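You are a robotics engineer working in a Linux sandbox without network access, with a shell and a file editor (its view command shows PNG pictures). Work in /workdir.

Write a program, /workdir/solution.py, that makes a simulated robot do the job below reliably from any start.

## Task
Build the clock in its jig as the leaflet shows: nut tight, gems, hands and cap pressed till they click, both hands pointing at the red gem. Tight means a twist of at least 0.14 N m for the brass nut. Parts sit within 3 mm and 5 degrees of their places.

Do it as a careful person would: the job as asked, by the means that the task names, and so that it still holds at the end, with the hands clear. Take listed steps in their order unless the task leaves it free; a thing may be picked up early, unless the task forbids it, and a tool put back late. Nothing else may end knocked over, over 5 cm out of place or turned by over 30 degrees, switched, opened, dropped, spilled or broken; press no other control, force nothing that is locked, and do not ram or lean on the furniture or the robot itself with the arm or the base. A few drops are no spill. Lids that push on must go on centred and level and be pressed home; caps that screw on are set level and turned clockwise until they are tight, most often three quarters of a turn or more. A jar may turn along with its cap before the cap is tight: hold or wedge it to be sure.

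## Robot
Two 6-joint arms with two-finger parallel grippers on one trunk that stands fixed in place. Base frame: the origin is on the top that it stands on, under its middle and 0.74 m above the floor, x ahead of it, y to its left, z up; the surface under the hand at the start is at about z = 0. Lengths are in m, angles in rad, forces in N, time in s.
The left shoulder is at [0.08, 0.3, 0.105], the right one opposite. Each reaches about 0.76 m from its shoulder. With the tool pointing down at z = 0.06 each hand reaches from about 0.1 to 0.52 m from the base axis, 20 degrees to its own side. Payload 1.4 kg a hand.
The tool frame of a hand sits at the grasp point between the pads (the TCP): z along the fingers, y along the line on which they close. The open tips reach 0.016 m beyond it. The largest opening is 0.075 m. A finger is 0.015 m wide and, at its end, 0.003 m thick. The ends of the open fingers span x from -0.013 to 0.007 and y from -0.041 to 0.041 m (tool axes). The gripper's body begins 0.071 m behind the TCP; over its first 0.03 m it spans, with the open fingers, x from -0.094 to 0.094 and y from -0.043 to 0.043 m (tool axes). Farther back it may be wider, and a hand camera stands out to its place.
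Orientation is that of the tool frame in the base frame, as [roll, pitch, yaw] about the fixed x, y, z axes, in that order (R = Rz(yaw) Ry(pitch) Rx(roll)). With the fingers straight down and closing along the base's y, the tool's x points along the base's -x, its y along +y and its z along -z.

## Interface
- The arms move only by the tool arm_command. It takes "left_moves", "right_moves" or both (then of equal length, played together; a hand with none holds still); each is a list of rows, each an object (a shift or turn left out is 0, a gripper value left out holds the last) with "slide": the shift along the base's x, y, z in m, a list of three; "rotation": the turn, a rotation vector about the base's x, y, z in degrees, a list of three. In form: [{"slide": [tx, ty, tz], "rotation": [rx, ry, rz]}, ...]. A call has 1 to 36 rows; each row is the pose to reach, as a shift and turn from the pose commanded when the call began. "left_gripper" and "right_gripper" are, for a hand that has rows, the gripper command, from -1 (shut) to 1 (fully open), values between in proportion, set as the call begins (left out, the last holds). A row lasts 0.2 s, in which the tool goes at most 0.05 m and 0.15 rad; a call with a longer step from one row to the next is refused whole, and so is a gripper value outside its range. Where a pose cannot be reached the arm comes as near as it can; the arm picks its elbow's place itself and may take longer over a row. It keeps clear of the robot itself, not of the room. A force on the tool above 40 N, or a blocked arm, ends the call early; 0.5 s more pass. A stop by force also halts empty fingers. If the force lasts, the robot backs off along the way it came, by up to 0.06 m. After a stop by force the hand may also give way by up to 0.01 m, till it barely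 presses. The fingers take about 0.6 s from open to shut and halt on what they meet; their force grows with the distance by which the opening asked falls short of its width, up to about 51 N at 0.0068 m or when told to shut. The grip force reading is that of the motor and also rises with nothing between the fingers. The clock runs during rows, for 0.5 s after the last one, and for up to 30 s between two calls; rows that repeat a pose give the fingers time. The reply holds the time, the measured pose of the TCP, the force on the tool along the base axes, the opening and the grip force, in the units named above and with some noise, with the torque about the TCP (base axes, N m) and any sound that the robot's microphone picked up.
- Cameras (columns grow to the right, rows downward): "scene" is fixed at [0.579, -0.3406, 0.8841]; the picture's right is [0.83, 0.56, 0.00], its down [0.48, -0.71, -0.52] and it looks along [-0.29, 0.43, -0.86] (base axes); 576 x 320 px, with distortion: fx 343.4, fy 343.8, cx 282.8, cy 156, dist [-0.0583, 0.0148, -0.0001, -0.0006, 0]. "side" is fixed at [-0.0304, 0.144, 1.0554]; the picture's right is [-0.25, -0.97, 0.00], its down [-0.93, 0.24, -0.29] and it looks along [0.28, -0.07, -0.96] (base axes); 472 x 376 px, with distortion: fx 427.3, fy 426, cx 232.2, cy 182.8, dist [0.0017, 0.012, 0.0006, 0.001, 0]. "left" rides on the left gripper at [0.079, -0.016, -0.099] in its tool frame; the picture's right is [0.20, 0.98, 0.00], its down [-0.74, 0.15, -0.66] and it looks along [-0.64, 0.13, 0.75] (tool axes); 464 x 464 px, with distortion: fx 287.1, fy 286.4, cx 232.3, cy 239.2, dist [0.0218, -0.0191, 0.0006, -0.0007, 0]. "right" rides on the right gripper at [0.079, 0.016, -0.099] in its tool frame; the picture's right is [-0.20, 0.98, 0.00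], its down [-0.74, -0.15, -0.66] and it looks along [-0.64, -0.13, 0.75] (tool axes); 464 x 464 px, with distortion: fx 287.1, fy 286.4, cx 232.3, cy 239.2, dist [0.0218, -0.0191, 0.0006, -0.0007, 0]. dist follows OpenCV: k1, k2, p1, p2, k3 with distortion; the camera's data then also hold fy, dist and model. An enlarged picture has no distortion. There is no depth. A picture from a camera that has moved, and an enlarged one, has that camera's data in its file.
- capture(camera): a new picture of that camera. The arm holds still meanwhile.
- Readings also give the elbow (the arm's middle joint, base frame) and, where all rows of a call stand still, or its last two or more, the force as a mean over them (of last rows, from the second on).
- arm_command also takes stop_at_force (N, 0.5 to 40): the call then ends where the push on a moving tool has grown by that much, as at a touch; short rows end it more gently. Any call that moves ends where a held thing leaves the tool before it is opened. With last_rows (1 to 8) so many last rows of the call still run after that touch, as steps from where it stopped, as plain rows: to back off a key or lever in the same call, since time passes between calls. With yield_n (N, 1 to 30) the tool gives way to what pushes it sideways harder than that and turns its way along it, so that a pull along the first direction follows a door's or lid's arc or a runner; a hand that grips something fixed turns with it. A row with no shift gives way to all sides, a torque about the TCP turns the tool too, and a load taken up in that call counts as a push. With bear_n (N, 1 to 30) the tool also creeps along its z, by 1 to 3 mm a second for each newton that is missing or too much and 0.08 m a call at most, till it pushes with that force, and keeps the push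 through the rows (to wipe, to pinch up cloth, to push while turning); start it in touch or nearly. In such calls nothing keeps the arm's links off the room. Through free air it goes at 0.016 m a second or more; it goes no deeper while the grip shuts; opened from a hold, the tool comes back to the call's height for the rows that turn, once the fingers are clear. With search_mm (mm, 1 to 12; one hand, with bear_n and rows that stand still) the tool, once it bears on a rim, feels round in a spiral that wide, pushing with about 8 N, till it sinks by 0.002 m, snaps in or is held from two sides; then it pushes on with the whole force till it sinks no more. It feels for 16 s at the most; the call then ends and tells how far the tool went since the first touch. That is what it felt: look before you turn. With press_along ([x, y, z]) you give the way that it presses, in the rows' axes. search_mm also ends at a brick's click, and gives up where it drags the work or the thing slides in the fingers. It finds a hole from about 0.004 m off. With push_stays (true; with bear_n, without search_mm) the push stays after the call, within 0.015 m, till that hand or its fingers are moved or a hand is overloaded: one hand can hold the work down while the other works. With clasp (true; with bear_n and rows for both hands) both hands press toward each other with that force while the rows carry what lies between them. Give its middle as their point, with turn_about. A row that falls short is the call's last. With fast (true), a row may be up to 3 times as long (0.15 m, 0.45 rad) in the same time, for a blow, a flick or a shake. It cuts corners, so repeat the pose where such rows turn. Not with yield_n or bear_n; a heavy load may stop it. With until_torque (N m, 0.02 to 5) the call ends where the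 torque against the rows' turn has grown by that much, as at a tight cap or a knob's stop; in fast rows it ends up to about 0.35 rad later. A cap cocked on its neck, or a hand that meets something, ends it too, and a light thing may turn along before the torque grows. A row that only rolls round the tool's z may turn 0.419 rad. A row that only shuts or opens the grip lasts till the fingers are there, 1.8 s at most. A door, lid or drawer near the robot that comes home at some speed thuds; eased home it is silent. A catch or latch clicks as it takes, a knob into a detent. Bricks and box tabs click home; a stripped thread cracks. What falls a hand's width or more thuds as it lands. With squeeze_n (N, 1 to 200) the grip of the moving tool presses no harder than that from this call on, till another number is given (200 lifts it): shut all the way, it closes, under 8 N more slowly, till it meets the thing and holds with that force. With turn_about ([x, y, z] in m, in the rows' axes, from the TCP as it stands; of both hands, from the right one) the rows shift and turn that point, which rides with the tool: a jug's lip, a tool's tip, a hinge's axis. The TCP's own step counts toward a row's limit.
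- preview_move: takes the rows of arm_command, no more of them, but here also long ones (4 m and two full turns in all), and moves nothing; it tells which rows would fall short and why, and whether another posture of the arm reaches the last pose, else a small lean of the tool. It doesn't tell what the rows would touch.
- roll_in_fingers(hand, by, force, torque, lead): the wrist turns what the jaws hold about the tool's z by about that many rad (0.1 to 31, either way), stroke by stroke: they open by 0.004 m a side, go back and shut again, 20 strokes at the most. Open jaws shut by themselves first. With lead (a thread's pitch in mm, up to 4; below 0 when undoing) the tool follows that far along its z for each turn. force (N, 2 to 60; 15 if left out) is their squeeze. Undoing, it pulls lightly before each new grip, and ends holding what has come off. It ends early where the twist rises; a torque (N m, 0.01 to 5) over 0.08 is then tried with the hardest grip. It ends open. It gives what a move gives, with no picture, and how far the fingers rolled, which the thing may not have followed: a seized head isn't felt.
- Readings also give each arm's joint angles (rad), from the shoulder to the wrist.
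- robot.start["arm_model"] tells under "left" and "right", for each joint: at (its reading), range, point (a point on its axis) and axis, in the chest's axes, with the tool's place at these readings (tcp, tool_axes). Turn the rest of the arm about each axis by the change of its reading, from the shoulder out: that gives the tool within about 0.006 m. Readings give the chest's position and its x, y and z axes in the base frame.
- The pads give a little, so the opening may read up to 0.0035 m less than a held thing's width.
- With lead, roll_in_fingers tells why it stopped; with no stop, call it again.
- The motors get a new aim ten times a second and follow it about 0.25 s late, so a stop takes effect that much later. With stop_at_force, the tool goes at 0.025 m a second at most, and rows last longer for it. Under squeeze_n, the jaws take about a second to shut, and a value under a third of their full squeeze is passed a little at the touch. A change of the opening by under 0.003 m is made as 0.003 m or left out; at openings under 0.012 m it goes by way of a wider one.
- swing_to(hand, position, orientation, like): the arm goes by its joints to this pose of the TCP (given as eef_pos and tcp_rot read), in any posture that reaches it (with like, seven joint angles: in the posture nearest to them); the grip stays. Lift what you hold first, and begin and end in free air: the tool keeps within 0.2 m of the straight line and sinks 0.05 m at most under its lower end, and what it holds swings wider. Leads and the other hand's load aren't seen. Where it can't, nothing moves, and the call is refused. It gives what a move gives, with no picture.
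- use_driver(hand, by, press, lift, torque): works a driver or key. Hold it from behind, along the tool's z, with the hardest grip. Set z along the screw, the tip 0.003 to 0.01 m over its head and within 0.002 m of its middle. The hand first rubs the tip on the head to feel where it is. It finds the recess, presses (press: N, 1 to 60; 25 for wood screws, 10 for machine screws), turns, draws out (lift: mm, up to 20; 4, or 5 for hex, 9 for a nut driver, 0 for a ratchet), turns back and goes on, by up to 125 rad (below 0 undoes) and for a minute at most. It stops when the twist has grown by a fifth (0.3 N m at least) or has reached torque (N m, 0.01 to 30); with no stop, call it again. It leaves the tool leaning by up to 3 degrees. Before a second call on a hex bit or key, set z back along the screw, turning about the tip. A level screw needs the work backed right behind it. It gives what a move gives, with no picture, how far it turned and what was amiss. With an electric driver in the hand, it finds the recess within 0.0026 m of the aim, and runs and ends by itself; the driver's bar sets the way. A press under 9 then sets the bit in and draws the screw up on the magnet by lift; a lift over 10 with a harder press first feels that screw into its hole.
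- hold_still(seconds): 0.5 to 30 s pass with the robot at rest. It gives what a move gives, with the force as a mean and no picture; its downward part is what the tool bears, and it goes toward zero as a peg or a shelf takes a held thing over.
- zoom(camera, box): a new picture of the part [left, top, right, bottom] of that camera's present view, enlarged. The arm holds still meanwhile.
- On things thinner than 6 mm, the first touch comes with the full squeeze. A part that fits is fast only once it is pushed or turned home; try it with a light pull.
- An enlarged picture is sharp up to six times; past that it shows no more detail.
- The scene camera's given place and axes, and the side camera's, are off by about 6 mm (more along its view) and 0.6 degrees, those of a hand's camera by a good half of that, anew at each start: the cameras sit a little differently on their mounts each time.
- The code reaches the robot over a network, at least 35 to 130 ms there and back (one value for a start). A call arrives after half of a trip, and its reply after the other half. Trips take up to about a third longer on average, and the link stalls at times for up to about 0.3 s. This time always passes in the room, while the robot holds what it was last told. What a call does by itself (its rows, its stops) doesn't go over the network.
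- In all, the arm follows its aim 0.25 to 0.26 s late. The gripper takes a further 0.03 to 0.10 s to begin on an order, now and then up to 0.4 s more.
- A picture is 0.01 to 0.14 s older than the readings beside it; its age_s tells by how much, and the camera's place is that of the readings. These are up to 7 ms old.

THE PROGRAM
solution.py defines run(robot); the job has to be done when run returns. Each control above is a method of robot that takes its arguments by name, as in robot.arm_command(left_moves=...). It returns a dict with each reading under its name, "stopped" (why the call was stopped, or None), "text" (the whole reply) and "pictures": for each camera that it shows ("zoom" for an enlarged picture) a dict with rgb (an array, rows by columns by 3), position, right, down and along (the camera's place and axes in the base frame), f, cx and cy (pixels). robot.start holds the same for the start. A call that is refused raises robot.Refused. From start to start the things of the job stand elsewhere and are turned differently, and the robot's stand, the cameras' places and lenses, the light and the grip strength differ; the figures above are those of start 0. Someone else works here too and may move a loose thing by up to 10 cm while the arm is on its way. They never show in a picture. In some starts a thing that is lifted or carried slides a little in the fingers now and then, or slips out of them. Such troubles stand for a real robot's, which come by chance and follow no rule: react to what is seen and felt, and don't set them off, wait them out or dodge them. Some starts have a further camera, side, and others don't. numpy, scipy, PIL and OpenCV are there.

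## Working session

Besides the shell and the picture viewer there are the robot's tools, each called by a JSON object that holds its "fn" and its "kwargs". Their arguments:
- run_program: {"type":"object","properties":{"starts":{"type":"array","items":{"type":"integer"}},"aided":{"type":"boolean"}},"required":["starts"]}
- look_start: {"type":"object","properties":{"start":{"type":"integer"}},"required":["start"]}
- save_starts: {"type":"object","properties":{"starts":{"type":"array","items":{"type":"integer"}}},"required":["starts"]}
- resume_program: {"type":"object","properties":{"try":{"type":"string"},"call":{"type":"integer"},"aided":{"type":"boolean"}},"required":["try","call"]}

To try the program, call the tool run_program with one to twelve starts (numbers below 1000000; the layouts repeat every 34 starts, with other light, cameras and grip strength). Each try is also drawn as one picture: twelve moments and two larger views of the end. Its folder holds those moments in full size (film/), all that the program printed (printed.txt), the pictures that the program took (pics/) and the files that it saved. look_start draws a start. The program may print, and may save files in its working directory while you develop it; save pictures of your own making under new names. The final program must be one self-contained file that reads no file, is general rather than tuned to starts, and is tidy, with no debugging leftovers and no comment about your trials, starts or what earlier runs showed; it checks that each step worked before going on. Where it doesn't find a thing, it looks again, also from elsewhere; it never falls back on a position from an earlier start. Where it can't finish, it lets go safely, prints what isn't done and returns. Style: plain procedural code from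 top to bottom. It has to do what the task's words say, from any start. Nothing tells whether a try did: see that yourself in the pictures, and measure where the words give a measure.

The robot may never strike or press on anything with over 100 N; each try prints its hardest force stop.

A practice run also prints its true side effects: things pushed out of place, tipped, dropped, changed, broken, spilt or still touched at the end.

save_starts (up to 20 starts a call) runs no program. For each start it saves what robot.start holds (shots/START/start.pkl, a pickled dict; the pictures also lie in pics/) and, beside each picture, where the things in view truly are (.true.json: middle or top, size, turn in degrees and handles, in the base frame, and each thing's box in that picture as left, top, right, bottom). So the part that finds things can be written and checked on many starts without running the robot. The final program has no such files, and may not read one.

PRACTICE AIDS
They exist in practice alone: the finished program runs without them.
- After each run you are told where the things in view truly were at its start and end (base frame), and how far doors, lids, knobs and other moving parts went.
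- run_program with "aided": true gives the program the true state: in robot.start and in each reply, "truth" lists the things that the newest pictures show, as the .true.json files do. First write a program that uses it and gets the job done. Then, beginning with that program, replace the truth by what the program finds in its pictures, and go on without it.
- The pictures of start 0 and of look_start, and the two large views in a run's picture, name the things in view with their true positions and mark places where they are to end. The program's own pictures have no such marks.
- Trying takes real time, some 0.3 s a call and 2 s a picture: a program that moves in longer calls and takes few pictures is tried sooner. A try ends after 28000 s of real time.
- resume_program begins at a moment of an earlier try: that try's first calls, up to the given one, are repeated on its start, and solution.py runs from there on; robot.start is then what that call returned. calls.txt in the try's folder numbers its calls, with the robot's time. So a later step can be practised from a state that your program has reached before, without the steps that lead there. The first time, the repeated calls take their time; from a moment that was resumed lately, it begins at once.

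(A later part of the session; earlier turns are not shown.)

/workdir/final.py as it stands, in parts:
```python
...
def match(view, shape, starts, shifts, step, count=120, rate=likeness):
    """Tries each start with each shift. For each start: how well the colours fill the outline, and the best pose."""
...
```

View /workdir/v/b.png

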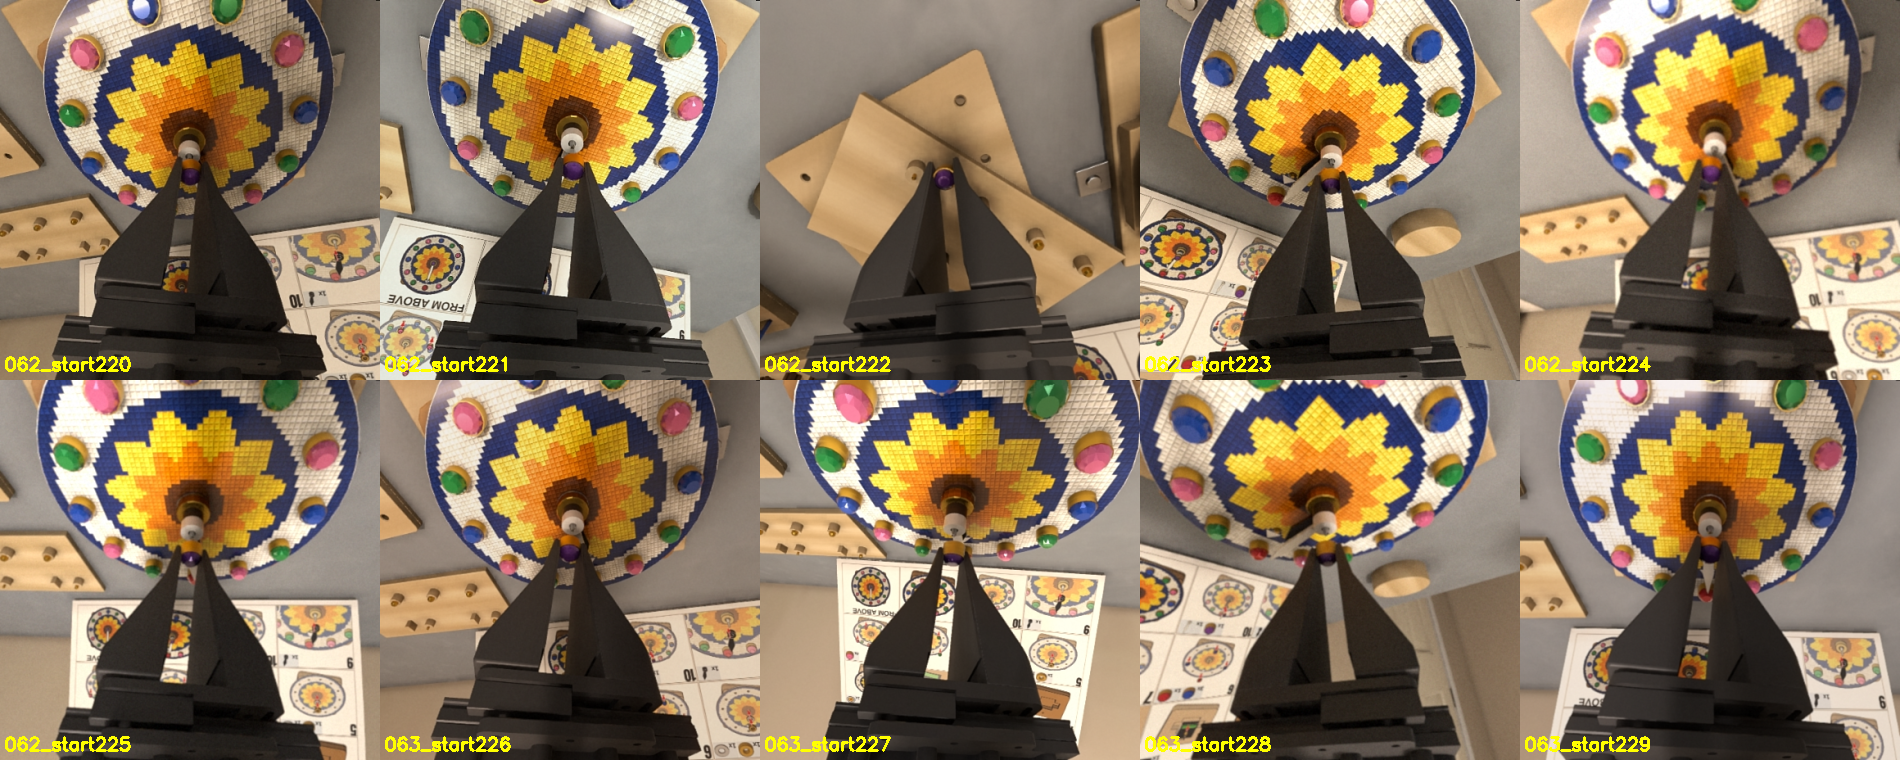

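View /workdir/v/end_063.png

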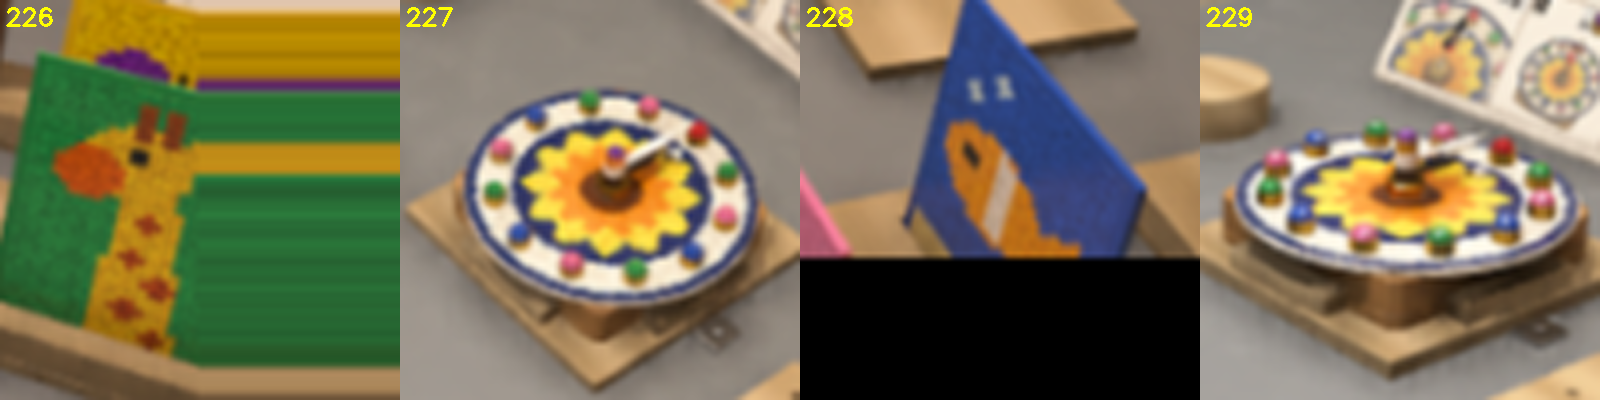

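```bash
cd /workdir; ls runs/063_start226/film; python3 - <<'E'
import glob,cv2,numpy as np,re,os
tiles=[]
for run in [f'062_start{s}' for s in (220,221,223,224,225)]+[f'063_start{s}' for s in range(226,230)]:
    f=sorted(f for f in glob.glob(f'runs/{run}/film/*') if re.match(r'\d',os.path.basename(f)))
    f=(f or sorted(glob.glob(f'runs/{run}/film/*')))[-1]
    im=cv2.resize(cv2.imread(f),(640,360),interpolation=cv2.INTER_AREA); cv2.putText(im,run,(4,350),0,.6,(0,255,255),2); tiles.append(im)
cv2.imwrite('v/c.png',np.vstack([np.hstack(tiles[i:i+3]) for i in (0,3,6)]))
E
```

```text
00_0s.png
01_52s.png
02_96s.png
03_212s.png
04_303s.png
05_415s.png
06_580s.png
07_796s.png
08_1032s.png
09_1279s.png
10_1508s.png
11_1682s.png
```

View /workdir/v/c.png

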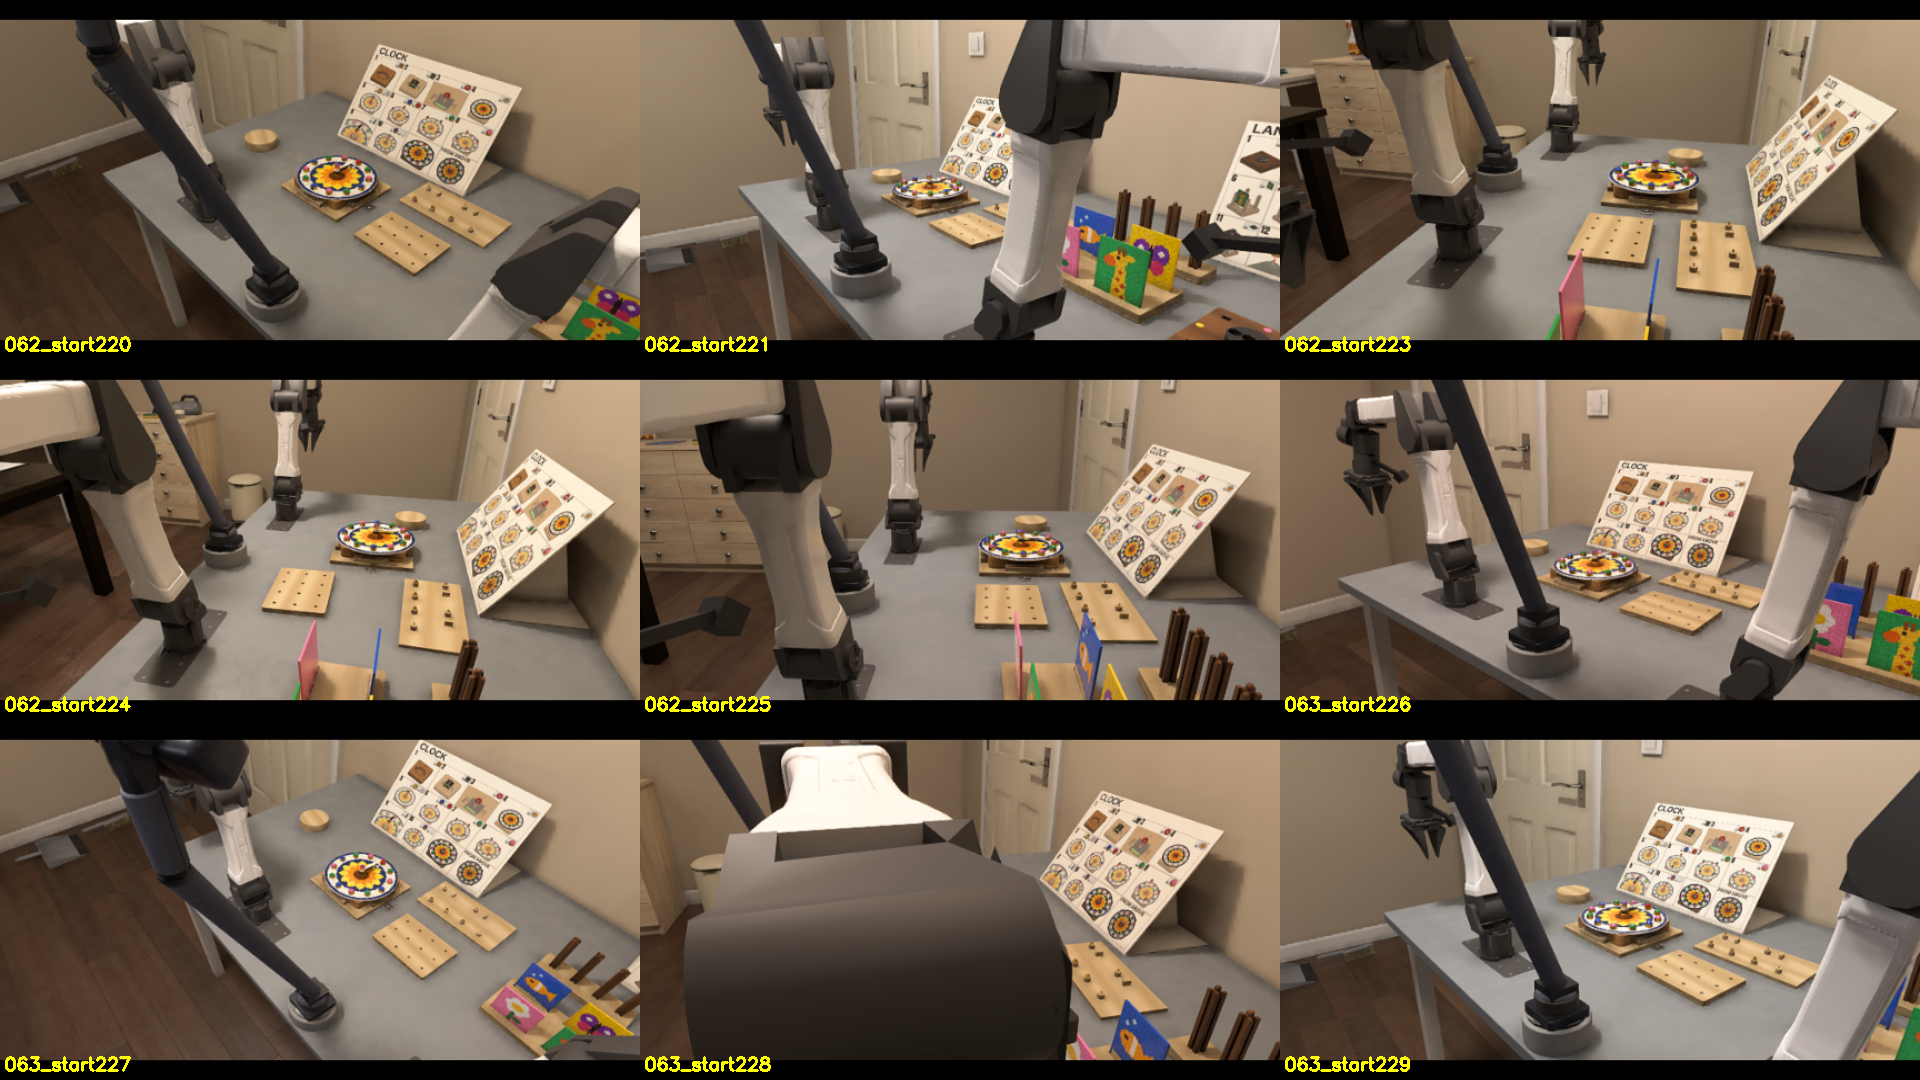

